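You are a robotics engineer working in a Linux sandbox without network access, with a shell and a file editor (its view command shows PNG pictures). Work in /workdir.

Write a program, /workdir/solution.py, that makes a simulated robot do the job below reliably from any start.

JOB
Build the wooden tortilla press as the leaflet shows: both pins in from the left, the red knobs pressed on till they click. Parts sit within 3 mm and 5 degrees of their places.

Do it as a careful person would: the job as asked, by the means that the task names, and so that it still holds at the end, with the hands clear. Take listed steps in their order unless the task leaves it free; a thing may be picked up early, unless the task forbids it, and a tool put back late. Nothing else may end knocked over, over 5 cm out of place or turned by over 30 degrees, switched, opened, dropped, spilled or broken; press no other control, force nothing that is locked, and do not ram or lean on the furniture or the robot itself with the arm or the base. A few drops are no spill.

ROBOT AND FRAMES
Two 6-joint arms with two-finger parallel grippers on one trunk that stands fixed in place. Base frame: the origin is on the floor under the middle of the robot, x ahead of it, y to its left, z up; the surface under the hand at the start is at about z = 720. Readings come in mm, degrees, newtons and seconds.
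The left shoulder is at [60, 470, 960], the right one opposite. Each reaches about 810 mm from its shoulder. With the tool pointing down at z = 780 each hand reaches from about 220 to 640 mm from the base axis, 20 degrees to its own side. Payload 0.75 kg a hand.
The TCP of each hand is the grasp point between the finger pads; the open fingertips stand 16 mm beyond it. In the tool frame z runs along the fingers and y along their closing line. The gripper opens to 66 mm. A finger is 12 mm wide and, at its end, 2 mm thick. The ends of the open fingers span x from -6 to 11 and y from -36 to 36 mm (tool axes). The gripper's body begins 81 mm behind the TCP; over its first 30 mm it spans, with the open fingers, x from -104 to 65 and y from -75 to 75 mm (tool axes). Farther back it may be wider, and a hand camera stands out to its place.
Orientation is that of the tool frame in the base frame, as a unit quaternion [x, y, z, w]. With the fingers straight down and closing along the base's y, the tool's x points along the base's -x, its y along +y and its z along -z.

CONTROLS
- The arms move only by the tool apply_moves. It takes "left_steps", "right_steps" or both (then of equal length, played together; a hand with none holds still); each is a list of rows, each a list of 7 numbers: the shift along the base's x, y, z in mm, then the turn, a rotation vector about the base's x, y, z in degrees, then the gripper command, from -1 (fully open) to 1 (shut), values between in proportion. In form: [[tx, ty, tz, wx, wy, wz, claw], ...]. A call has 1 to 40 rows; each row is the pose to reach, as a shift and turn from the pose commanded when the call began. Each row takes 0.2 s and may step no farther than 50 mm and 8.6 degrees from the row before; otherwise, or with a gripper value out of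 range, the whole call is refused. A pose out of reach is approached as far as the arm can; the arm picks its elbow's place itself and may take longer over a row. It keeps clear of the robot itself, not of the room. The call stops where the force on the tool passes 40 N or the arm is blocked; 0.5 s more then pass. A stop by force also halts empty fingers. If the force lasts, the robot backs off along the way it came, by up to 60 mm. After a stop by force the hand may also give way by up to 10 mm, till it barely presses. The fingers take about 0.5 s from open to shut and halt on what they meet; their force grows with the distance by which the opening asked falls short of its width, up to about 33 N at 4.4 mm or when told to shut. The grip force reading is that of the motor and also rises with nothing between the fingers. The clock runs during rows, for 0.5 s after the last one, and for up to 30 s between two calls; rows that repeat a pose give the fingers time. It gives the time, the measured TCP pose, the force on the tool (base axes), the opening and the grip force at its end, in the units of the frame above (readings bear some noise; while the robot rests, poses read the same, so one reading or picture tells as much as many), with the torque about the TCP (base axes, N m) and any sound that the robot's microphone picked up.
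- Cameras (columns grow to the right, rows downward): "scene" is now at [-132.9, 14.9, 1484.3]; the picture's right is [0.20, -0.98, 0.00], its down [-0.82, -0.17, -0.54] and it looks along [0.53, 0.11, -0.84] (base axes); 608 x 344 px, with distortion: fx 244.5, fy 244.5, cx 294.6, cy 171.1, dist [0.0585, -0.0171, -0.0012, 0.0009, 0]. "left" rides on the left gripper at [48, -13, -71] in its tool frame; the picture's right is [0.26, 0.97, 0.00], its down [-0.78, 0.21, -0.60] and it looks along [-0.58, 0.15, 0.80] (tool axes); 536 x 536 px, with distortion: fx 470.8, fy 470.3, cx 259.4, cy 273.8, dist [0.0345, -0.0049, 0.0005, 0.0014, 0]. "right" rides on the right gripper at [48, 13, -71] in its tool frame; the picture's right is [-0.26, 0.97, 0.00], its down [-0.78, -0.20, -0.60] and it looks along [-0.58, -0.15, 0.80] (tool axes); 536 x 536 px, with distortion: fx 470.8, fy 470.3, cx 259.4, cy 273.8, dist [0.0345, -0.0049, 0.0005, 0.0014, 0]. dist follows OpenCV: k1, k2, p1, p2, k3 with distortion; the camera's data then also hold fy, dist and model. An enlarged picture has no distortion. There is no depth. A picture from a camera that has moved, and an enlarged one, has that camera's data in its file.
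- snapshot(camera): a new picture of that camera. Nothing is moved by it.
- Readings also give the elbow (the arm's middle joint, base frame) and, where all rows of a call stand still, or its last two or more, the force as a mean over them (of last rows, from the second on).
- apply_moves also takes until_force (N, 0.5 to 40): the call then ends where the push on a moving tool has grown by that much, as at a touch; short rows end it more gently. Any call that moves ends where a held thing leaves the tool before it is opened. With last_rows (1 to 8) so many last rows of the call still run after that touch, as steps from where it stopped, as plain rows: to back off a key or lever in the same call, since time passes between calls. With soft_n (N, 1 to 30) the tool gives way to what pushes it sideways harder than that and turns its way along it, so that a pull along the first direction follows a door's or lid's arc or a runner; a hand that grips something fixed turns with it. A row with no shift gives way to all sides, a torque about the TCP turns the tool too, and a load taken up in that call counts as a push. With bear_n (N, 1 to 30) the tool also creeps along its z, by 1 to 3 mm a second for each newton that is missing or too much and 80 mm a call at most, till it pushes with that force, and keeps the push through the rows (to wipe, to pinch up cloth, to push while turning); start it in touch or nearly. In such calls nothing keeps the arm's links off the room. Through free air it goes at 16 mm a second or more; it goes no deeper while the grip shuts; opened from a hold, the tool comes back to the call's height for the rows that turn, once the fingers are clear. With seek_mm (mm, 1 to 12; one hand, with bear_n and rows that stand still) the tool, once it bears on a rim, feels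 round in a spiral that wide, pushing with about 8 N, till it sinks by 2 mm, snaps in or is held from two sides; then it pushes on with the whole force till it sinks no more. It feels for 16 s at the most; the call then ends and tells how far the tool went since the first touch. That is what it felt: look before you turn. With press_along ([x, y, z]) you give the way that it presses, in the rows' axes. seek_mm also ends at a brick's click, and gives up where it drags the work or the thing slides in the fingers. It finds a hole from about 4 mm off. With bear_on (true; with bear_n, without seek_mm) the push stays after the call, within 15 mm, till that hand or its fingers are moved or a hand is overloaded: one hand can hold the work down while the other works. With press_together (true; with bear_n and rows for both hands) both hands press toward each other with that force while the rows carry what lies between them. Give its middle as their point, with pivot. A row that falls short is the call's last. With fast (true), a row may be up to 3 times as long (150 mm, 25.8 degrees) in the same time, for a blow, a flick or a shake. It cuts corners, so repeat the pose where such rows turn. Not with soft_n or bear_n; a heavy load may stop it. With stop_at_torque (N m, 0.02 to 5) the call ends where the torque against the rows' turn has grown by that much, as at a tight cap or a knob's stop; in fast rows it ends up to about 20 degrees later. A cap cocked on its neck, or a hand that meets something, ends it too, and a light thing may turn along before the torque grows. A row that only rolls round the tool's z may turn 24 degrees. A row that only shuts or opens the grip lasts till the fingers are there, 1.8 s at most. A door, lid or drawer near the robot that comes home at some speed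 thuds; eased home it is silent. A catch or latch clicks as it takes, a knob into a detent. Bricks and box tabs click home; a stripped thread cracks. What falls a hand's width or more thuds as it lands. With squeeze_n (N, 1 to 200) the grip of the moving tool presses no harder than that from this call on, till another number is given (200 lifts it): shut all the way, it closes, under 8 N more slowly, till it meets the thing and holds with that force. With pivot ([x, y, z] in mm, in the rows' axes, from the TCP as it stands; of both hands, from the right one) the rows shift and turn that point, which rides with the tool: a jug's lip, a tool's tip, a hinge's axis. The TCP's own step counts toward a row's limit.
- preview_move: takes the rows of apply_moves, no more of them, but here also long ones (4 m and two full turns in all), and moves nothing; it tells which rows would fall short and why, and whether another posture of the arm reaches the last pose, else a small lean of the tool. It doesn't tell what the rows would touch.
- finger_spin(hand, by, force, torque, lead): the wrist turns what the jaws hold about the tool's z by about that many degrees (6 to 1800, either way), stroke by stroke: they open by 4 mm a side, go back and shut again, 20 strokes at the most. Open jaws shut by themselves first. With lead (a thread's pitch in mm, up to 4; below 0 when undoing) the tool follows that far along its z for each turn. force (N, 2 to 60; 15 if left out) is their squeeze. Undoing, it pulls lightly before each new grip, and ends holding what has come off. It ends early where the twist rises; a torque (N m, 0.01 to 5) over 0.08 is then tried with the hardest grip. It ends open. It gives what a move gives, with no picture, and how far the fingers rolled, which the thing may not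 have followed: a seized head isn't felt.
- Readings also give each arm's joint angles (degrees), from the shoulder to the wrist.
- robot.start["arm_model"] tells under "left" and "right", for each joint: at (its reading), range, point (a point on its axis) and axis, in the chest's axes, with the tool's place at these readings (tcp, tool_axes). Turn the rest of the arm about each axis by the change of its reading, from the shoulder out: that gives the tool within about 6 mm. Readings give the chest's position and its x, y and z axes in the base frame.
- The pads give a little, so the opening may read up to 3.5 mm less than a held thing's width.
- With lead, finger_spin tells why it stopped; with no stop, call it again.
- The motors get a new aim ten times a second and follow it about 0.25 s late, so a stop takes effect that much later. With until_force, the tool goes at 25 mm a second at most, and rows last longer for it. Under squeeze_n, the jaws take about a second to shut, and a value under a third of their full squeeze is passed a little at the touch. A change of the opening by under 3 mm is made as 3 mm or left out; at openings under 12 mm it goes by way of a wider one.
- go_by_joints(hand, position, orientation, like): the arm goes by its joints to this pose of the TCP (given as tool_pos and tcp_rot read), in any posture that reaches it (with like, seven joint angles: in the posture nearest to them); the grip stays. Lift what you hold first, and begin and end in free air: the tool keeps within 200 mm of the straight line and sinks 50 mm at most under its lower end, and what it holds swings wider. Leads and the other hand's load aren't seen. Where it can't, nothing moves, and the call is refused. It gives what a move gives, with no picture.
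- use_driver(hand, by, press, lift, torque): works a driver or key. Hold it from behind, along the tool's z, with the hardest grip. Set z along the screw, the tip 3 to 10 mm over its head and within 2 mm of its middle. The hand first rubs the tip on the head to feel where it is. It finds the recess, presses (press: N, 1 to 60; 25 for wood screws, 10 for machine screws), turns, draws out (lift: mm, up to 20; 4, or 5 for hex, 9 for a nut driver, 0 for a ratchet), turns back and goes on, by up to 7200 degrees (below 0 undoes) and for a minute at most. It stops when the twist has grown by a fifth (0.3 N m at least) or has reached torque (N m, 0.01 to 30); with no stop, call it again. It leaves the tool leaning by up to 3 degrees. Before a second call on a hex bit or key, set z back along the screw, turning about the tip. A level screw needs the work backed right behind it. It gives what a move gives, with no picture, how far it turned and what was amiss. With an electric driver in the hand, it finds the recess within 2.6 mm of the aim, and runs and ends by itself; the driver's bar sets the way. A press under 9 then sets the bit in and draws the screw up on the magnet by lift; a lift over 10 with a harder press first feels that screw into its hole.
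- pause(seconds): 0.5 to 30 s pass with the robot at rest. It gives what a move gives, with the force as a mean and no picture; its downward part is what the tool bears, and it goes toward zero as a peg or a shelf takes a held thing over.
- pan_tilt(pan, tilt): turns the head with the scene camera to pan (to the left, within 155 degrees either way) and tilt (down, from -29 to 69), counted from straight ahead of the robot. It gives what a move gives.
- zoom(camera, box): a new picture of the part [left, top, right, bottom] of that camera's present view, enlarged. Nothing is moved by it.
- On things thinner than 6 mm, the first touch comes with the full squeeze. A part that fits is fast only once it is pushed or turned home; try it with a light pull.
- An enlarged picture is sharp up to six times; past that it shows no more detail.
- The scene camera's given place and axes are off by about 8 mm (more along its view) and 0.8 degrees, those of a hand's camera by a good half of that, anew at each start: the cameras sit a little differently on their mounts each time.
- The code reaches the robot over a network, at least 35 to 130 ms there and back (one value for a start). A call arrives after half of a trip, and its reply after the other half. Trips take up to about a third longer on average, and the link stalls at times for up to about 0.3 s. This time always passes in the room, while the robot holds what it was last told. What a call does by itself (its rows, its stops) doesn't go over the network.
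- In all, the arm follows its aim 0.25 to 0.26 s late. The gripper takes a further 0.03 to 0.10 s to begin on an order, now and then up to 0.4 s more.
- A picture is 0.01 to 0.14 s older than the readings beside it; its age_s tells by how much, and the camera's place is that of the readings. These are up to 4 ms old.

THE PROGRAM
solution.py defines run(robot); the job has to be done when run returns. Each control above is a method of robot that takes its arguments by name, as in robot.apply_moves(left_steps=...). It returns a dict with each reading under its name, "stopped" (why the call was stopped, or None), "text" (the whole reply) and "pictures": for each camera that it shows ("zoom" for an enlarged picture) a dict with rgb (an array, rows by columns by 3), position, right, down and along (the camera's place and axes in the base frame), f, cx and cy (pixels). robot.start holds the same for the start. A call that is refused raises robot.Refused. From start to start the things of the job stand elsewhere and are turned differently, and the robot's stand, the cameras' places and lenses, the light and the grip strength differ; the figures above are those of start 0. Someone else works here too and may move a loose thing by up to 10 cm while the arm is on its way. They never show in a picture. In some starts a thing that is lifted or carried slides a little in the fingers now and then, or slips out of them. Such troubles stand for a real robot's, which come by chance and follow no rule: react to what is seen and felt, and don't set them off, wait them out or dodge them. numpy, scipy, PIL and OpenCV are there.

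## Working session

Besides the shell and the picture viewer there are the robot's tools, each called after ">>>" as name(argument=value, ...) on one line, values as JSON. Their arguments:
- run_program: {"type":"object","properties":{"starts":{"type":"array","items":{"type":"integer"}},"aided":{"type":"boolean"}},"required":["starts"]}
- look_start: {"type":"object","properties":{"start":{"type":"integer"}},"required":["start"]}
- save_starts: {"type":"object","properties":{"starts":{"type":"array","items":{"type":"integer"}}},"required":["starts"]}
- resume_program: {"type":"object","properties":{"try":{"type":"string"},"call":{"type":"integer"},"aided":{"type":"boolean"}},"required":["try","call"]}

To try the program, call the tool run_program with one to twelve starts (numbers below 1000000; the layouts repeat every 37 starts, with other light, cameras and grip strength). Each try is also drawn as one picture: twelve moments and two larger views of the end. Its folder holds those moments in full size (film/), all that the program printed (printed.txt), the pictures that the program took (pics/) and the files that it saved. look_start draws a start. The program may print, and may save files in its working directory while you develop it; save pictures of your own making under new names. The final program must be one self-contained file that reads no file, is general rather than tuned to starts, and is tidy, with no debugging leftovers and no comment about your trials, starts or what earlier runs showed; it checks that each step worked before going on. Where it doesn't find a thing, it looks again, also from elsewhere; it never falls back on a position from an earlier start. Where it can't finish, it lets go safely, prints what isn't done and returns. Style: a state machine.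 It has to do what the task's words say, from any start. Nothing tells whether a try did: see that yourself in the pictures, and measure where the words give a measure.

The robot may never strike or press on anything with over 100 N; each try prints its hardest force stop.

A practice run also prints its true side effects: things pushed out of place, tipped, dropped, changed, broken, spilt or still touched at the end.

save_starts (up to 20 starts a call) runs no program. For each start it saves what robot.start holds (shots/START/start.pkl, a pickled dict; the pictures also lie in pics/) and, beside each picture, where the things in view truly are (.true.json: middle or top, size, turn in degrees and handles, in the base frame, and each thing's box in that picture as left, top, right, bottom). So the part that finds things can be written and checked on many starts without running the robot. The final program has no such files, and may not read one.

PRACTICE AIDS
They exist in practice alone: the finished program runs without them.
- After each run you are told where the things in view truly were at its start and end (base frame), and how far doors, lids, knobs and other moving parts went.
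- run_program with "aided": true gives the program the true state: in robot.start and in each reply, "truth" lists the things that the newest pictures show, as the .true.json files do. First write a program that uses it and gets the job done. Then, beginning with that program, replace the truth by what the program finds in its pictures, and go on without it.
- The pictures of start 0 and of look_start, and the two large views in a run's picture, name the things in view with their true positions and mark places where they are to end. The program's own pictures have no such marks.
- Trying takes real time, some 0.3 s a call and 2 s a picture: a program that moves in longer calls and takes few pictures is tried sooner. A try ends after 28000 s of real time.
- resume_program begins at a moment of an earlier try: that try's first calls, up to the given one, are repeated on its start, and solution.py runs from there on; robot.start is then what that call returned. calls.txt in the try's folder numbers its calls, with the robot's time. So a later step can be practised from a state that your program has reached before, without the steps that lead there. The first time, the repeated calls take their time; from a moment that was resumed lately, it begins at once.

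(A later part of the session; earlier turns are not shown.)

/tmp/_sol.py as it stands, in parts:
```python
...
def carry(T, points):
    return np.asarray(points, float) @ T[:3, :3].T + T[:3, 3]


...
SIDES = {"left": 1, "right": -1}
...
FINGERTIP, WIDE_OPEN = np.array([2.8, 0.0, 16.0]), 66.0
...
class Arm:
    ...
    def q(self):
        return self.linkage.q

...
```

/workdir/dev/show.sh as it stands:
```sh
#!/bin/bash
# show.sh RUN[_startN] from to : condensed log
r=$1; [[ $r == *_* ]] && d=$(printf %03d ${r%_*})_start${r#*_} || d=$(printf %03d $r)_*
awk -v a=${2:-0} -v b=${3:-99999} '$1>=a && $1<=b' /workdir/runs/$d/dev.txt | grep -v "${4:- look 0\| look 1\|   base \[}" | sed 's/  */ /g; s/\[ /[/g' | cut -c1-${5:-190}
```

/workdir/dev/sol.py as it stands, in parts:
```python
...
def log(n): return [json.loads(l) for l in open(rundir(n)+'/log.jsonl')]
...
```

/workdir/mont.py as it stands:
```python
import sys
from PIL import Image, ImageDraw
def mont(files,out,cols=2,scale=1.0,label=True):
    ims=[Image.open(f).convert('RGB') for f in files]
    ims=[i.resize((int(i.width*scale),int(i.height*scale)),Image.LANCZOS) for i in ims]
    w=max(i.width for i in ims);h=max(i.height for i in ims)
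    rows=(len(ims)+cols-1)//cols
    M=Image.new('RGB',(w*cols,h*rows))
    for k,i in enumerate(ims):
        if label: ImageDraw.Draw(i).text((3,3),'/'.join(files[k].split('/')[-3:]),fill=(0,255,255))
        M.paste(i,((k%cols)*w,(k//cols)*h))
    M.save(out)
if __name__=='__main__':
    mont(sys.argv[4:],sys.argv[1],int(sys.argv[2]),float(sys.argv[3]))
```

```bash
cd /workdir; dev/show.sh 28_10 0 110 'look 0\|travel' 170 | cut -c2- | head -70
```

```text
0 0 ===== survey right hinge block 1 cpu 1
15 27 ===== draw_base right hinge block 1 cpu 15
19 46 settle r 2 calls miss [0.3 -0.3 0.9] ang 0.3 F [-4.1 -4.1 -6.8]
21 46 base [0.1 -0.1 28.1] [0. -0. 0.] ends [[-119.9, -0.1, 0.0], [120.1, -0.1, 0.1]]
23 50 settle r 2 calls miss [0.2 0.8 1.1] ang 0.4 F [-12.7 -11.1 4. ]
25 50 base [0.1 -0.1 28.1] [0. -0. 0.] ends [[-119.9, -0.1, 0.0], [120.1, -0.1, 0.1]]
26 52 settle r 1 calls miss [0.3 -0. -0.5] ang 0.3 F [-16.7 -15.2 3.7]
27 54 press 1 calls r miss [-0.1 0.1 1.5] F [-1. -1.4 4.5]
28 56 grip r 0 -> 12.4
31 61 press 3 calls r miss [0.8 -0.1 5.2] F [20.2 17.7 -17.7]
32 62 press 1 calls r miss [-0.1 -0.5 -1.6] F [-23.2 -21.5 3.8]
33 64 grip r 21.5 -> 21.4
36 66 base [0.2 -0. 28.4] [-0. -0.2 -0.3] ends [[-119.7, 0.6, 0.1], [120.3, -0.7, 0.8]]
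36 66 ===== draw_base right hinge block 2 cpu 17
37 68 settle r 0 calls miss [-1. -0.3 -0.1] ang 0.4 F [21.6 18.1 -5.6]
39 68 base [0.2 -0. 28.6] [-0.1 -0.2 -0.3] ends [[-119.7, 0.6, 0.2], [120.3, -0.7, 1.0]]
45 77 settle r 6 calls miss [0.4 -0.7 -0.3] ang 0.5 F [-0.4 0.4 -8.3]
47 77 base [0.2 -0. 28.7] [-0. -0.2 -0.3] ends [[-119.7, 0.6, 0.2], [120.3, -0.7, 1.1]]
52 84 settle r 5 calls miss [0.1 -0.2 1.4] ang 0.6 F [-12.7 -13.7 3.7]
53 86 press 1 calls r miss [0.2 0.9 0.9] F [-16.3 -14.6 5. ]
54 87 grip r 0 -> 12.4
57 92 press 3 calls r miss [0.4 -0.2 4.7] F [13.1 11.9 -18.5]
58 93 press 1 calls r miss [0.3 0.1 -1.9] F [-19.7 -16.4 5.2]
59 95 grip r 21.5 -> 21.4
62 97 base [0.1 0.1 28.7] [-0.1 -0.2 -0.3] ends [[-119.8, 0.7, 0.3], [120.2, -0.6, 1.1]]
62 97 ===== draw_base right hinge block 3 cpu 19
65 102 settle r 2 calls miss [-0.6 -0.3 -1.5] ang 0.3 F [1.9 0.7 -7.7]
67 102 base [0.1 0.1 28.8] [-0.1 -0.2 -0.3] ends [[-119.8, 0.7, 0.4], [120.2, -0.6, 1.3]]
68 104 settle r 1 calls miss [-0.2 -0.2 0.8] ang 0.3 F [-3.2 -2.3 5.2]
70 104 base [0.2 0. 28.8] [-0.1 -0.2 -0.3] ends [[-119.7, 0.6, 0.4], [120.3, -0.6, 1.3]]
70 104 settle r 0 calls miss [-0.1 -0.2 -2.1] ang 0.3 F [-3.2 -2.3 5.2]
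72 108 press 2 calls r miss [-0.6 -0.8 -0.4] F [-1.9 -1.1 4.4]
73 110 grip r 0 -> 12.4
76 115 press 3 calls r miss [0.3 -0.1 4.1] F [9.4 7.6 -20.1]
78 118 press 2 calls r miss [0.6 0. -0.8] F [-0.5 -0.9 5.5]
79 119 grip r 21.5 -> 21.4
82 121 base [0.2 0.1 28.8] [-0.1 -0.2 -0.3] ends [[-119.7, 0.7, 0.5], [120.3, -0.5, 1.2]]
82 121 ===== draw_base right hinge block 4 cpu 22
84 125 settle r 1 calls miss [-0.7 -0.7 0.1] ang 0.3 F [18.7 17.6 -5.7]
86 125 base [0.2 0.1 28.9] [-0.1 -0.2 -0.3] ends [[-119.7, 0.7, 0.5], [120.3, -0.6, 1.4]]
90 131 settle r 4 calls miss [-0.5 -0.4 -1.2] ang 0.0 F [10.8 9.7 -1.1]
92 131 base [0.2 0.1 28.9] [-0.1 -0.2 -0.3] ends [[-119.7, 0.7, 0.5], [120.3, -0.5, 1.4]]
93 133 settle r 1 calls miss [-0.3 -0.3 -0.9] ang 0.3 F [-8.5 -7.2 4.3]
94 135 press 1 calls r miss [-0.4 0.1 0.5] F [3.1 1.9 5.1]
95 137 grip r 0 -> 12.4
98 142 STOP stopped in row 4 (right hand): the force on the tool passed its limit at 40 N (the readings are from after the stop); the commanded pose is now the me
100 143 press 5 calls r miss [1.4 1.2 6.4] F [8.4 8.5 -2.4]
101 145 press 1 calls r miss [0.4 -0.4 -0.4] F [-19.2 -16.2 4.4]
102 146 grip r 21.5 -> 21.4
105 149 base [-0.7 -0.6 28.7] [-0.1 -0.2 -0.3] ends [[-120.6, -0.0, 0.3], [119.4, -1.1, 1.2]]
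105 149 ===== draw_base right hinge block 5 cpu 24
105 149 stopped by request
```

```bash
cd /workdir; dev/show.sh 28_5 0 999 'look 0\|travel\|base \[\|settle\|press\|grip' 170 | cut -c2- | head -90
```

```text
0 0 ===== survey right hinge block 1 cpu 1
15 26 ===== draw_base right hinge block 1 cpu 16
42 80 ===== draw_base right hinge block 2 cpu 18
42 80 ===== next_step right hinge block 1 cpu 18
42 80 ===== pick right hinge block 1 cpu 18
42 80 plan block [572.8 254.1 757.2] left cost 3.6+0.0 z [0.0, -0.71, -0.71] open 40 tip [0. -7.8 20.2]
57 114 ===== mate right hinge block 1 cpu 21
59 114 watch True nose [90.7 329.1 -1.3] ang 5.8 sd [0.5 0.3 0.9 0.4 0.4 0.3] F [19.8 -3.8 -9.3] gap 31.3
62 120 watch True nose [0.3 -1.9 38.8] ang 0.4 sd [0.3 0.3 0.3 0.4 0.3 0.4] F [2.2 -0.7 4.3] gap 31.3
67 125 watch True nose [-0.2 0.3 17.4] ang 0.2 sd [0.2 0.2 0.2 0.3 0.3 0.3] F [-7.5 8.9 6. ] gap 31.3
71 128 watch True nose [-0.6 0.8 6.7] ang 0.6 sd [0.2 0.3 0.2 0.4 0.3 0.3] F [-14.9 14.5 6.9] gap 31.3
75 132 watch True nose [-0.4 0.7 0.6] ang 0.5 sd [0.3 0.3 0.2 0.4 0.3 0.3] F [-16.2 15.2 6.8] gap 31.3
79 136 released [99.6 -31.2 0.5] [0.2 -0.3 0.1]
79 136 ===== next_step right hinge block 2 cpu 25
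79 136 placed right hinge block [99.6 -31.2 0.5] [0.2 -0.3 0.1] misfit [0.5 0.5 0.4]
79 136 ===== pick left hinge block 1 cpu 25
79 136 plan block [728.4 367.1 730.2] left cost 10.8+4.9 z [0.49, -0.23, -0.84] open 66.0 tip [0.8 1.3 15. ]
92 169 ===== mate left hinge block 1 cpu 32
94 169 watch True nose [224.3 358.5 -16.8] ang 92.2 sd [0.8 0.6 1.2 0.7 0.8 0.4] F [24.3 -2.2 -9.2] gap 57.6
94 169 ===== set_aside left hinge block 1 cpu 33
99 184 watch True nose [-127.7 184.3 27.7] ang 89.9 sd [0.6 0.3 0.9 0.5 0.5 0.3] F [16.4 -13.2 -7.8] gap 57.0
102 186 watch True nose [-131.1 183.5 -4.2] ang 89.4 sd [0.5 0.2 0.9 0.4 0.4 0.3] F [-13.7 10. 6. ] gap 57.0
108 193 released [-31.2 201.1 -27.9] [8.5 -124.8 124.9]
108 193 ===== next_step left hinge block 1 cpu 38
108 193 placed right hinge block [99.9 -31. 0.3] [0.3 -0.3 -0. ] misfit [0.3 0.6 0.4]
108 193 ===== pick left hinge block 2 cpu 38
108 193 plan block [351.5 148.3 730.4] left cost 0.9+1.9 z [0.0, 0.5, -0.87] open 46 tip [0. -1.3 27.2]
117 213 ===== mate left hinge block 2 cpu 42
119 213 watch True nose [-127.3 183.9 24.6] ang 90.3 sd [0.4 0.2 0.7 0.6 0.5 0.4] F [9.5 -14.1 -8.3] gap 31.3
122 221 watch True nose [1.6 -0. 37.5] ang 0.6 sd [0.3 0.3 0.3 0.4 0.3 0.4] F [3. -1.6 4.3] gap 31.3
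126 225 watch True nose [-0.8 0.9 16.3] ang 0.3 sd [0.2 0.3 0.2 0.3 0.2 0.3] F [-0.6 1.1 3.3] gap 31.3
132 230 watch True nose [0.1 0.3 4.8] ang 1.2 sd [0.2 0.3 0.2 0.4 0.3 0.3] F [-14.2 9.8 6.1] gap 31.3
135 232 watch True nose [0.3 0.6 -0.2] ang 1.0 sd [0.2 0.4 0.2 0.4 0.3 0.3] F [2.2 -1.3 6.6] gap 31.3
139 237 released [100.3 31.7 0.3] [-0.1 -0.8 0. ]
139 237 ===== next_step left hinge block 2 cpu 46
139 237 placed left hinge block [100.3 31.7 0.3] [-0.1 -0.8 0. ] misfit [0.3 0.5 0.8]
139 237 ===== pick right lever post 1 cpu 46
139 237 plan post [437.9 254.9 776.1] left cost 0.9+0.0 z [0.0, -0.26, -0.97] open 46 tip [0. -2.8 41.4]
150 257 ===== mate right lever post 1 cpu 50
152 257 watch True nose [156.8 320.9 16.8] ang 7.2 sd [0.4 0.3 0.4 0.2 0.2 0.3] F [-3.1 0.2 -10. ] gap 31.1
156 264 watch True nose [-0.3 -0.7 33.7] ang 0.9 sd [0.3 0.4 0.4 0.3 0.3 0.4] F [-8.1 20.6 2. ] gap 31.1
162 270 watch True nose [0.1 -0.6 20. ] ang 0.2 sd [0.3 0.3 0.3 0.3 0.3 0.4] F [0. -3.3 10. ] gap 31.1
175 284 watch True nose [0.1 -1.1 20.5] ang 0.4 sd [0.3 0.4 0.4 0.3 0.3 0.3] F [-3.8 1.9 18.4] gap 31.1
180 289 watch True nose [0.3 -0.8 21.4] ang 1.7 sd [0.3 0.4 0.4 0.3 0.3 0.4] F [2.4 -11.5 19.1] gap 31.1
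186 300 watch True nose [0.4 -0.9 20.5] ang 0.4 sd [0.3 0.4 0.4 0.4 0.3 0.4] F [2.2 -11.2 5.6] gap 31.1
192 312 watch True nose [0.3 -1.7 19.8] ang 1.3 sd [0.3 0.5 0.5 0.4 0.3 0.4] F [5.8 -18.5 6.4] gap 31.3
193 314 TROUBLE the post does not go in
194 316 ===== next_step right lever post 1 cpu 54
194 316 placed left hinge block [100.1 31.6 0.4] [-0.4 -0.5 -0.2] misfit [0.4 0.2 0.7]
194 316 ===== mate right lever post 2 cpu 54
196 316 watch True nose [0.1 3.9 27.4] ang 6.0 sd [0.3 0.5 0.5 0.3 0.3 0.3] F [0.3 -0.5 -9. ] gap 31.1
200 320 watch True nose [0.8 -1.7 35.9] ang 3.2 sd [0.3 0.4 0.4 0.3 0.3 0.4] F [-8.2 20.2 6.8] gap 31.1
210 334 watch True nose [0.1 -0.5 19.8] ang 1.3 sd [0.3 0.3 0.4 0.3 0.3 0.3] F [-0.6 -3.2 13. ] gap 30.9
222 348 watch True nose [0.3 -1.7 5.5] ang 4.8 sd [0.3 0.5 0.4 0.4 0.3 0.3] F [-1.9 -0.6 29.1] gap 30.9
226 352 watch True nose [0.1 -2.7 1.5] ang 2.2 sd [0.3 0.5 0.4 0.4 0.3 0.3] F [-7. 17.6 26.7] gap 30.9
230 357 ! release the post is not where it was let go
230 357 TROUBLE the post is not where it was let go
230 357 ===== next_step right lever post 2 cpu 61
230 357 placed left hinge block [100.1 31.6 0.4] [-0.4 -0.5 -0.2] misfit [0.4 0.2 0.7]
230 357 ===== pick right lever post 2 cpu 61
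235 372 plan post [504. 254.9 777. ] left cost 0.4+0.0 z [0.01, -0.25, -0.97] open 46 tip [0. -2.8 41.4]
245 400 ===== mate right lever post 3 cpu 69
247 400 watch True nose [221.1 324.3 8.2] ang 6.9 sd [0.4 0.3 0.5 0.2 0.2 0.2] F [-1. 0.6 -9.9] gap 30.9
250 406 watch True nose [1.5 -1.1 38.7] ang 0.5 sd [0.3 0.4 0.3 0.3 0.3 0.3] F [0.5 -2.5 8. ] gap 30.9
257 415 watch False nose [1. -11.9 19.7] ang 11.0 sd [0.4 0.4 0.4 0.3 0.3 0.3] F [-0.2 3.2 -8.9] gap 30.9
258 421 ===== mate right lever post 4 cpu 75
260 421 watch True nose [2. -12. 40.7] ang 11.3 sd [0.3 0.3 0.3 0.2 0.2 0.2] F [4. -10.7 -8. ] gap 30.9
264 425 watch True nose [1. -1.6 38.3] ang 0.3 sd [0.3 0.4 0.3 0.3 0.3 0.3] F [-0.6 2.2 -8.5] gap 30.9
271 433 watch True nose [-0.8 0.1 18.7] ang 0.3 sd [0.3 0.4 0.4 0.3 0.3 0.2] F [2.7 -8.8 -5.3] gap 30.9
282 445 watch True nose [-1.5 0.6 6.5] ang 0.6 sd [0.4 0.5 0.5 0.3 0.3 0.3] F [-7.9 19.6 2.2] gap 30.9
289 452 watch True nose [-1. -0.3 1.4] ang 1.0 sd [0.4 0.5 0.5 0.4 0.4 0.3] F [-2.6 4.9 9.3] gap 30.9
293 457 released [-99.9 -27.9 0.8] [0.1 -0.2 -0.1]
293 457 ===== next_step right lever post 3 cpu 80
293 457 placed right lever post [-99.9 -27.9 0.8] [0.1 -0.2 -0.1] misfit [0.8 0.4 0.2]
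293 457 ===== pick left lever post 1 cpu 80
293 457 plan post [264.8 -14.9 763.4] left cost 2.3+1.9 z [0.11, 0.02, -0.99] open 46 tip [0. 1.5 52. ]
296 467 ===== pick left lever post 2 cpu 91
304 489 ! plan no grasp suits the post
304 489 TROUBLE no grasp suits the post
304 489 ===== next_step left lever post 1 cpu 112
304 489 placed right lever post [-100. -27.8 0.7] [-0.4 -0.3 -0.7] misfit [0.7 0.4 0.9]
304 489 ===== pick left lever post 3 cpu 112
360 627 TROUBLE no post is to be found
360 627 ===== next_step left lever post 2 cpu 170
360 627 placed right lever post [-99.8 -27.8 0.6] [-0.2 -0.4 -0.5] misfit [0.6 0.5 0.6]
360 627 truth-belief block [-2. 0.2 -1. ] post [-1.3 -0.1 -1. ]
360 627 ===== pick left lever post 4 cpu 170
417 763 TROUBLE no post is to be found
417 763 ===== next_step left lever post 3 cpu 228
417 763 placed right lever post [-99.7 -27.8 0.6] [-0.1 -0.3 -0.5] misfit [0.6 0.5 0.6]
```

```bash
cd /workdir; dev/show.sh 28_5 152 232 'look 0\|base \[' 150 | cut -c2- | head -50; ls runs/028_start5/ov | tr '\n' ' ' | cut -c400-900; cd runs/028_start5/ov; python3 /workdir/mont.py /tmp/a.jpg 1 0.9 0175_*.jpg 0226_*.jpg $(ls 0230_*.jpg | head -1)
```

```text
152 257 watch True nose [156.8 320.9 16.8] ang 7.2 sd [0.4 0.3 0.4 0.2 0.2 0.3] F [-3.1 0.2 -10. ] gap 31.1
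153 263 travel l [266. -64.7 823.3] miss 2.8 0.4 q [70. 43. 68. -2. 57. -19.]
154 264 settle l 1 calls miss [-0.2 -0.3 1.9] ang 0.1 F [-8.1 20.6 2. ]
156 264 watch True nose [-0.3 -0.7 33.7] ang 0.9 sd [0.3 0.4 0.4 0.3 0.3 0.4] F [-8.1 20.6 2. ] gap 31.1
160 270 settle l 4 calls miss [0.1 0.9 -1.7] ang 0.4 F [0. -3.3 10. ]
162 270 watch True nose [0.1 -0.6 20. ] ang 0.2 sd [0.3 0.3 0.3 0.3 0.3 0.4] F [0. -3.3 10. ] gap 31.1
171 281 settle l 9 calls miss [-0.1 2.2 -1.8] ang 1.1 F [0.8 -8.6 12.1]
173 284 press 2 calls l miss [0.2 3.4 -5.6] F [-3.8 1.9 18.4]
175 284 watch True nose [0.1 -1.1 20.5] ang 0.4 sd [0.3 0.4 0.4 0.3 0.3 0.3] F [-3.8 1.9 18.4] gap 31.1
178 289 press 2 calls l miss [-0. 2.9 -4.3] F [2.4 -11.5 19.1]
180 289 watch True nose [0.3 -0.8 21.4] ang 1.7 sd [0.3 0.4 0.4 0.3 0.3 0.4] F [2.4 -11.5 19.1] gap 31.1
184 300 press 2 calls l miss [0.4 1.6 -4. ] F [2.2 -11.2 5.6]
186 300 watch True nose [0.4 -0.9 20.5] ang 0.4 sd [0.3 0.4 0.4 0.4 0.3 0.4] F [2.2 -11.2 5.6] gap 31.1
190 312 press 2 calls l miss [1.2 1.7 -4.2] F [5.8 -18.5 6.4]
192 312 watch True nose [0.3 -1.7 19.8] ang 1.3 sd [0.3 0.5 0.5 0.4 0.3 0.4] F [5.8 -18.5 6.4] gap 31.3
193 314 TROUBLE the post does not go in
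194 316 ===== next_step right lever post 1 cpu 54
194 316 placed left hinge block [100.1 31.6 0.4] [-0.4 -0.5 -0.2] misfit [0.4 0.2 0.7]
194 316 ===== mate right lever post 2 cpu 54
196 316 watch True nose [0.1 3.9 27.4] ang 6.0 sd [0.3 0.5 0.5 0.3 0.3 0.3] F [0.3 -0.5 -9. ] gap 31.1
197 319 travel l [266.2 -63.5 827.1] miss 2.7 0.2 q [69. 40. 74. 0. 50. -22.]
198 320 settle l 1 calls miss [-1.4 -1.4 2.4] ang 0.4 F [-8.2 20.2 6.8]
200 320 watch True nose [0.8 -1.7 35.9] ang 3.2 sd [0.3 0.4 0.4 0.3 0.3 0.4] F [-8.2 20.2 6.8] gap 31.1
208 334 settle l 8 calls miss [-0.2 0.5 -2.2] ang 1.4 F [-0.6 -3.2 13. ]
210 334 watch True nose [0.1 -0.5 19.8] ang 1.3 sd [0.3 0.3 0.4 0.3 0.3 0.3] F [-0.6 -3.2 13. ] gap 30.9
216 342 settle l 6 calls miss [-0.8 0.5 -0.9] ang 0.9 F [7.3 -16.9 15.4]
218 345 press 2 calls l miss [-0.9 0.5 -0.5] F [-3.2 1.8 27.8]
220 348 press 2 calls l miss [-1.2 -2.6 0.9] F [-1.9 -0.6 29.1]
222 348 watch True nose [0.3 -1.7 5.5] ang 4.8 sd [0.3 0.5 0.4 0.4 0.3 0.3] F [-1.9 -0.6 29.1] gap 30.9
224 352 press 2 calls l miss [-0.4 -0.9 -1. ] F [-7. 17.6 26.7]
226 352 watch True nose [0.1 -2.7 1.5] ang 2.2 sd [0.3 0.5 0.4 0.4 0.3 0.3] F [-7. 17.6 26.7] gap 30.9
227 354 grip l 46 -> 45.9
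230 357 ! release the post is not where it was let go
230 357 TROUBLE the post is not where it was let go
230 357 ===== next_step right lever post 2 cpu 61
230 357 placed left hinge block [100.1 31.6 0.4] [-0.4 -0.5 -0.2] misfit [0.4 0.2 0.7]
230 357 ===== pick right lever post 2 cpu 61
232 368 travel l [323.7 471.4 977.1] miss 5.1 0.8 q [-0. -16. 121. -1. 76. 2.]
jpg 0192_032.jpg 0196_033.jpg 0196_034.jpg 0196_035.jpg 0196_036.jpg 0200_037.jpg 0210_038.jpg 0222_039.jpg 0226_040.jpg 0230_041.jpg 0230_042.jpg 0230_043.jpg 0230_044.jpg 0231_045.jpg 0235_046.jpg 0239_047.jpg 0247_048.jpg 0250_049.jpg 0257_050.jpg 0260_051.jpg 0264_052.jpg 0271_053.jpg 0282_054.jpg 0289_055.jpg 0293_056.jpg 0296_057.jpg 0298_058.jpg 0298_059.jpg 0298_060.jpg 0298_061.jpg 0301_062.jpg 0304_063.jpg 0307_064.jpg 0310_065.jpg 0313_066.jpg 0316_067.jpg 0319_068.jpg 0323_069.jpg 032
```

View /tmp/a.jpg

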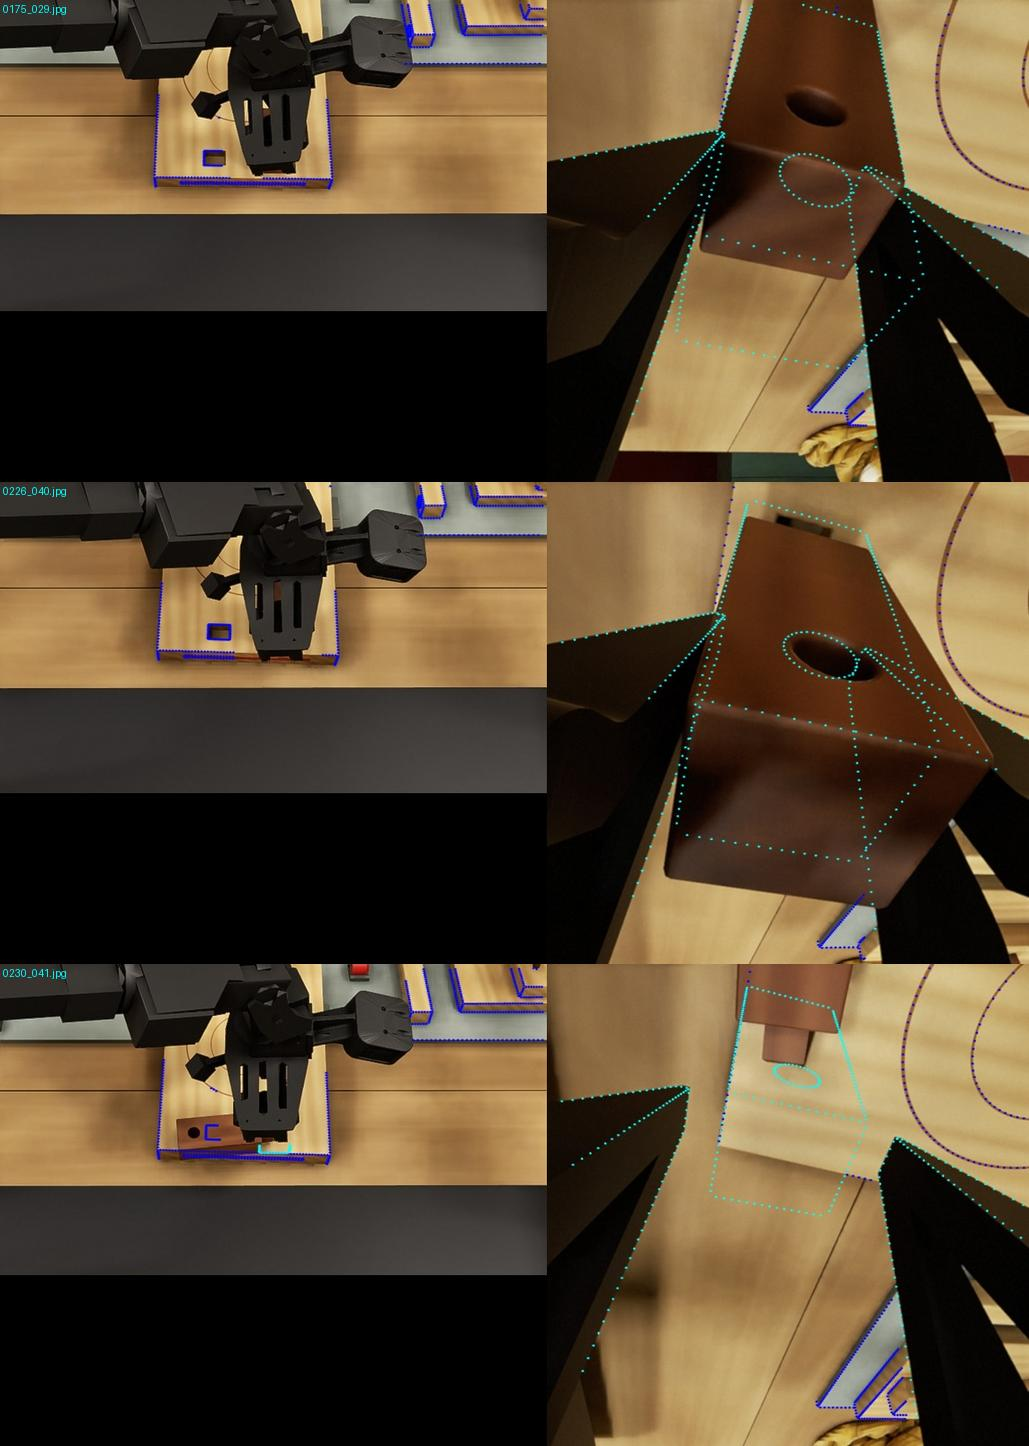

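```bash
cd /workdir; dev/show.sh 28_5 139 300 'zzz' 400 | grep "look 0\|grip" | sed 's/board [0-9.]* //; s/lid [0-9.]* //; s/lever [0-9.]* //; s/knob [0-9.]* //g; s/pin [0-9.]* //g; s/bar [0-9.]* //; s/|.*//; s/block [0-9.]* //g' | cut -c1-120; cd runs/028_start5/ov; python3 /workdir/mont.py /tmp/a.jpg 2 0.7 0152_*.jpg 0156_*.jpg 0247_*.jpg 0257_*.jpg
```

```text
 139 237 look 0139_024 base 0.93 post 0.87 post 1.00 finger 0.86 finger 0.97 
 142 244 look 0142_025 base 0.97 post 0.93 post 0.89 finger 0.78 finger 1.00 
 149 255 grip l 0 -> 30.9
 152 257 look 0152_026 base 0.95 post 0.47 post 0.92 finger 0.48 finger 0.87 
 156 264 look 0156_027 base 0.97 post 0.46 finger 0.50 finger 0.84 
 162 270 look 0162_028 base 0.98 post 0.44 finger 0.49 finger 0.84 
 175 284 look 0175_029 base 0.99 post 0.47 finger 0.42 finger 0.80 
 180 289 look 0180_030 base 0.99 post 0.45 finger 0.45 finger 0.81 
 186 300 look 0186_031 base 0.99 post 0.46 finger 0.43 finger 0.88 
 192 312 look 0192_032 base 0.95 post 0.47 finger 0.46 finger 0.86 
 196 316 look 0196_033 base 0.66 post 0.34 finger 0.46 finger 0.86 
 196 316 look 0196_034 base 0.95 post 0.33 
 196 316 look 0196_035 base 0.95 post 0.33 
 196 316 look 0196_036 base 0.96 post 0.33 
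 200 320 look 0200_037 base 0.99 post 0.43 finger 0.47 finger 0.84 
 210 334 look 0210_038 base 1.00 post 0.37 finger 0.25 finger 0.77 
 222 348 look 0222_039 base 0.99 post 0.37 finger 0.21 finger 0.78 
 226 352 look 0226_040 base 1.00 post 0.34 finger 0.20 finger 0.69 
 227 354 grip l 46 -> 45.9
 230 357 look 0230_041 base 0.62 post 0.27 finger 0.76 finger 0.98 
 230 357 look 0230_042 base 0.62 post 0.27 
 230 357 look 0230_043 base 0.58 post 0.27 
 230 357 look 0230_044 base 0.83 post 0.24 
 231 357 look 0231_045 base 0.80 
 235 372 look 0235_046 base 0.88 finger 0.88 finger 0.80 
 239 388 look 0239_047 base 0.96 post 0.46 finger 0.75 finger 1.00 
 244 398 grip l 0 -> 30.9
 247 400 look 0247_048 base 0.92 post 0.90 finger 0.36 finger 0.88 
 250 406 look 0250_049 base 0.99 post 0.42 post 0.90 finger 0.37 finger 0.88 
 257 415 look 0257_050 base 1.00 post 0.17 post 0.30 finger 0.30 finger 0.81 
 260 421 look 0260_051 base 0.99 post 0.27 post 0.96 finger 0.30 finger 0.83 
 264 425 look 0264_052 base 0.99 post 0.25 post 0.90 finger 0.28 finger 0.76 
 271 433 look 0271_053 base 0.95 post 0.20 post 0.87 finger 0.27 finger 0.75 
 282 445 look 0282_054 base 0.93 post 0.20 post 0.88 finger 0.25 finger 0.77 
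 289 452 look 0289_055 base 0.96 post 0.20 post 0.90 finger 0.27 finger 0.76 
 290 454 grip l 46 -> 45.9
 293 457 look 0293_056 base 0.98 post 0.24 post 0.96 finger 0.75 finger 0.88 
 296 467 look 0296_057 base 0.93 post 0.12 post 0.93 finger 0.79 finger 0.89 
 298 467 look 0298_058 base 0.74 post 0.80 finger 0.79 finger 0.90 
 298 467 look 0298_059 base 0.75 post 0.82 
 298 467 look 0298_060 base 0.84 post 0.86 
 298 467 look 0298_061 base 0.86 post 0.85 
```

View /tmp/a.jpg

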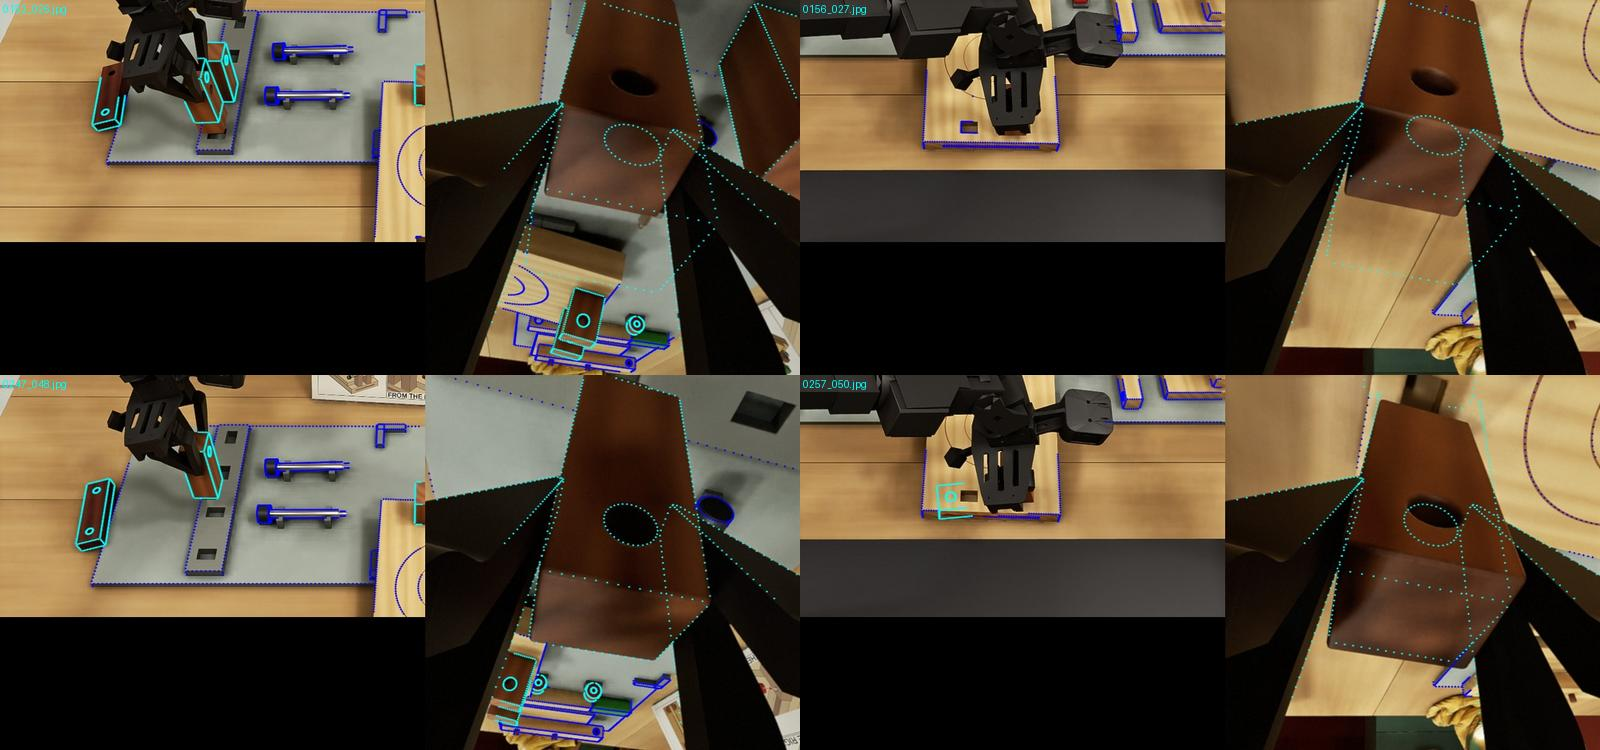

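```bash
cd /workdir/dev; cat > t_lift.py <<'EOF'
from sol import *
for run,rng in (('28_10',(26,33)),('28_10',(94,101)),('28_5',(26,38)),('26_3',(28,36))):
    print(run)
    for e in log(run)[rng[0]:rng[1]]:
        if e['name']!='apply_moves': continue
        n='left' if 'left_steps' in e['args'] else 'right';a=e['arms'][n]
        T=np.array(a['true']);q=np.array(a['q']);sd=SIDES[n]
        print(e['n'],n[0],'tip',carry(T,FINGERTIP).round(1),'cmd-q',(np.array(a['cmd'])-q).round(2),'F',e[n+'_contact_force'],'M',e[n+'_moment'],'gap',e[n+'_finger_gap'],'q',q.round() if e['n']==rng[0]+2 else '')
EOF
python3 t_lift.py | sed 's/  */ /g'; cd ../runs/028_start10/ov; python3 /workdir/mont.py /tmp/a.jpg 1 0.8 0025_*.jpg 0036_*.jpg
```

```text
28_10
27 r tip [471.9 -68.6 742.7] cmd-q [ 0.13 -0.6 0.16 -0. -0.3 0.06] F [-1.0, -1.4, 4.5] M [-0.25, 0.2, 0.09] gap 21.7 q 
28 r tip [471.7 -68.7 742.7] cmd-q [ 0.01 -1.31 -0.57 -0.01 0.1 -0.02] F [-7.6, -5.1, -0.3] M [0.44, -0.38, -0.06] gap 12.4 q [ 42. 54. 62. 9. 55. -54.]
29 r tip [471.2 -69.4 747.8] cmd-q [-0.11 -3.94 -0.87 -0.03 0.38 -0.05] F [12.2, 12.4, -16.4] M [0.18, -0.03, -0.02] gap 12.4 q 
30 r tip [471.4 -69.5 749. ] cmd-q [-0.08 -4.63 -0.29 0.03 -0.22 -0.08] F [10.7, 10.7, -18.0] M [0.09, 0.1, 0.04] gap 12.4 q 
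31 r tip [471.9 -68.6 751.6] cmd-q [ 0.01 -4.96 -0.42 0.08 -0.4 -0.29] F [20.2, 17.7, -17.7] M [-0.23, 0.74, 0.05] gap 12.4 q 
32 r tip [472.1 -68.1 744.3] cmd-q [-0.02 -0.76 -0.47 0.1 -0.63 0.01] F [-23.2, -21.5, 3.8] M [0.31, -0.57, -0.1] gap 12.4 q 
33 r tip [473.5 -67.5 745.6] cmd-q [-0.01 -1.34 -0.23 0.22 0.04 -0.08] F [-11.9, -10.1, 1.7] M [0.15, -0.34, 0.04] gap 21.4 q 
28_10
95 r tip [471.9 -66.5 744.2] cmd-q [-0.06 -1.63 -0.39 -0. 0.02 0.07] F [8.3, 6.9, 0.0] M [-0.38, 0.22, 0.05] gap 12.4 q 
96 r tip [471.1 -68.2 748.6] cmd-q [-0.11 -4.49 -0.06 0.11 -0.19 -0.01] F [24.2, 21.9, -18.1] M [-0.16, 0.65, 0.08] gap 12.4 q [ 42. 53. 62. 8. 56. -54.]
97 r tip [471.2 -68. 749.3] cmd-q [ 0.02 -5.07 -0.54 -0.01 -0.16 0.07] F [18.4, 16.7, -19.8] M [0.05, 0.08, 0.06] gap 12.4 q 
98 r tip [471.9 -67.1 750.8] cmd-q [ 0.01 -5.55 -0.6 0. -0.29 -0.05] F [-0.9, 0.2, -2.3] M [0.33, -0.03, -0.05] gap 12.7 q 
101 r tip [471. -67.2 744.6] cmd-q [-0.07 -0.61 -0.79 0.01 -0.01 0.26] F [-19.2, -16.2, 4.4] M [0.07, -0.44, -0.1] gap 12.4 q 
28_5
29 r tip [425.5 -68.4 760.2] cmd-q [ 0.05 -0.25 -0.1 -0.05 -0.08 0.03] F [4.3, 4.6, 4.3] M [-0.31, 0.34, 0.0] gap 21.4 q 
30 r tip [425.1 -69. 744.8] cmd-q [ 0.03 -0.48 -0.59 0.03 0.09 0.04] F [-16.1, -19.0, 3.5] M [0.39, -0.23, 0.03] gap 21.4 q 
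31 r tip [425.2 -69.1 744.8] cmd-q [ 0.06 -1.55 -0.18 -0.05 -0.08 -0.05] F [8.0, 10.7, -0.7] M [-0.49, 0.06, -0.06] gap 12.6 q 
32 r tip [424.8 -70. 749.7] cmd-q [-0.18 -4.23 -0.52 -0.09 0.56 -0.17] F [3.2, 4.9, -18.4] M [0.41, -0.22, -0.02] gap 12.6 q 
33 r tip [426.6 -69.1 756.2] cmd-q [-0.1 -4.45 0.11 -0.14 -0.35 0.05] F [11.4, 14.1, -14.8] M [0.37, 0.18, -0.03] gap 12.8 q 
34 r tip [426.6 -67.9 760. ] cmd-q [ 0.14 -4.27 -0.35 -0.11 -0.17 -0.26] F [4.9, 5.6, -14.9] M [0.26, 0.02, -0.05] gap 12.9 q 
35 r tip [264.5 -66.8 756.9] cmd-q [ 0.64 -2.82 0.39 0.85 -0.24 -0.64] F [12.2, 17.2, -7.6] M [-0.44, -0.09, -0.08] gap 12.6 q 
36 r tip [262.7 -64.6 740.8] cmd-q [-0.29 -0.28 -0.25 -0.07 -0.62 -0.73] F [-7.0, -11.8, 8.9] M [-0.55, -0.23, -0.22] gap 13.4 q 
37 r tip [262.9 -64.7 739.8] cmd-q [-0.4 0.09 -0.46 -0.12 0.03 -0.04] F [-5.7, -1.8, 7.7] M [-0.69, -0.34, -0.01] gap 13.4 q 
38 r tip [262.8 -64.8 739.4] cmd-q [-0.42 0.03 -0.14 -0.1 -0.04 0.01] F [-6.3, -5.5, 7.7] M [0.09, -0.52, -0.02] gap 13.4 q 
26_3
29 l tip [425.5 38. 758.8] cmd-q [ 0.02 -1.8 -0.86 0.2 -0.05 -0.2 ] F [-5.1, 6.7, -3.2] M [0.0, 0.06, -0.04] gap 21.6 q 
30 l tip [425.6 36.6 759.5] cmd-q [ 0.14 -1.87 -0.79 0.05 0.08 -0.17] F [-5.9, 8.1, -4.2] M [-0.36, -0.23, 0.04] gap 21.6 q [ 48. 52. 62. 6. 61. -45.]
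31 l tip [426.5 36. 746.2] cmd-q [-0.17 -0.61 -0.44 0.08 -0.01 -0.04] F [-16.5, 16.3, 3.6] M [-0.4, -0.24, 0.06] gap 21.6 q 
32 l tip [426.7 36.1 746.4] cmd-q [ 0.02 -1.11 -0.48 0.1 -0.13 -0.09] F [-15.3, 17.1, 0.1] M [-0.48, -0.21, 0.0] gap 12.6 q 
33 l tip [426.2 37. 749.8] cmd-q [-0.12 -3.54 -0.72 -0.16 0.39 0.22] F [3.1, -5.7, -14.3] M [-0.31, -0.25, -0.05] gap 12.6 q 
34 l tip [426.3 36.6 751.7] cmd-q [-0.14 -3.99 -0.29 -0.06 -0.3 0.02] F [14.6, -18.4, -12.8] M [0.17, 0.33, -0.02] gap 12.6 q 
35 l tip [426.2 35.8 748.2] cmd-q [-0.08 -0.49 -1.01 0.16 -0.01 -0.19] F [-16.9, 19.0, 3.0] M [-0.07, -0.26, 0.07] gap 12.6 q 
36 l tip [426.2 35.3 748.2] cmd-q [-0.01 -1.23 -0.26 0.06 -0.24 -0.23] F [-5.5, 7.0, 0.1] M [-0.29, -0.15, 0.04] gap 21.6 q 
```

```bash
cd /workdir; ls; wc -l src/*.py; ls dev runs | head -120
```

```text
R.pkl
R2.pkl
R3.pkl
__pycache__
dev
m.png
m0.png
m1.png
m2.png
m3.png
mont.py
pics
runs
shots
solution.py
src
start0
t1.py
t2.py
t3.py
tab.py
   148 src/a_geometry.py
   240 src/b_shapes.py
   348 src/c_vision.py
    79 src/d_search.py
   456 src/e_robot.py
   184 src/f_bench.py
   183 src/g_grasps.py
   735 src/h_job.py
    64 src/z_dev.py
  2437 total
dev:
a1.py
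a2.py
ba.py
build.sh
cfg.py
crops.py
e1.py
e2.py
e3.py
e4.py
ed.py
f1.py
f2.pkl
f2.py
f3.pkl
f3.py
fake.py
fnd.py
fresh.sh
k1.py
kin.py
lg.py
meas.py
mv.py
off.py
p1.py
p2.py
pl1.py
pl2.py
pl3.py
pl4.py
plot.py
q1.py
q2.py
q3.py
relook.py
res.sh
rp.py
s12.py
s13.py
shape.py
show.sh
sol.py
t10.py
t_bar.py
t_col.py
t_find.py
t_find2.py
t_inn.py
t_lift.py
t_mount.py
t_p2.py
t_pick.py
t_pin.py
t_ret.py
t_ret2.py
t_watch.py
tc.py
tc2.py
x1.py
x2.py
x3.py
x4.py

runs:
002_start1
003_start1
004_start1
005_start1
006_start12
007_start2
008_start1
009_start1
010_start1
011_start1
012_start1
013_start1
014_start1
015_start1
016_start1
017_start1
018_start1
019_start1
020_start1
021_start1
022_start1
023_start1
024_start1
025_start1
026_start2
026_start3
027_start0
027_start10
027_start11
027_start12
027_start2
027_start3
027_start4
027_start5
027_start6
027_start7
027_start8
027_start9
028_start10
028_start5
```

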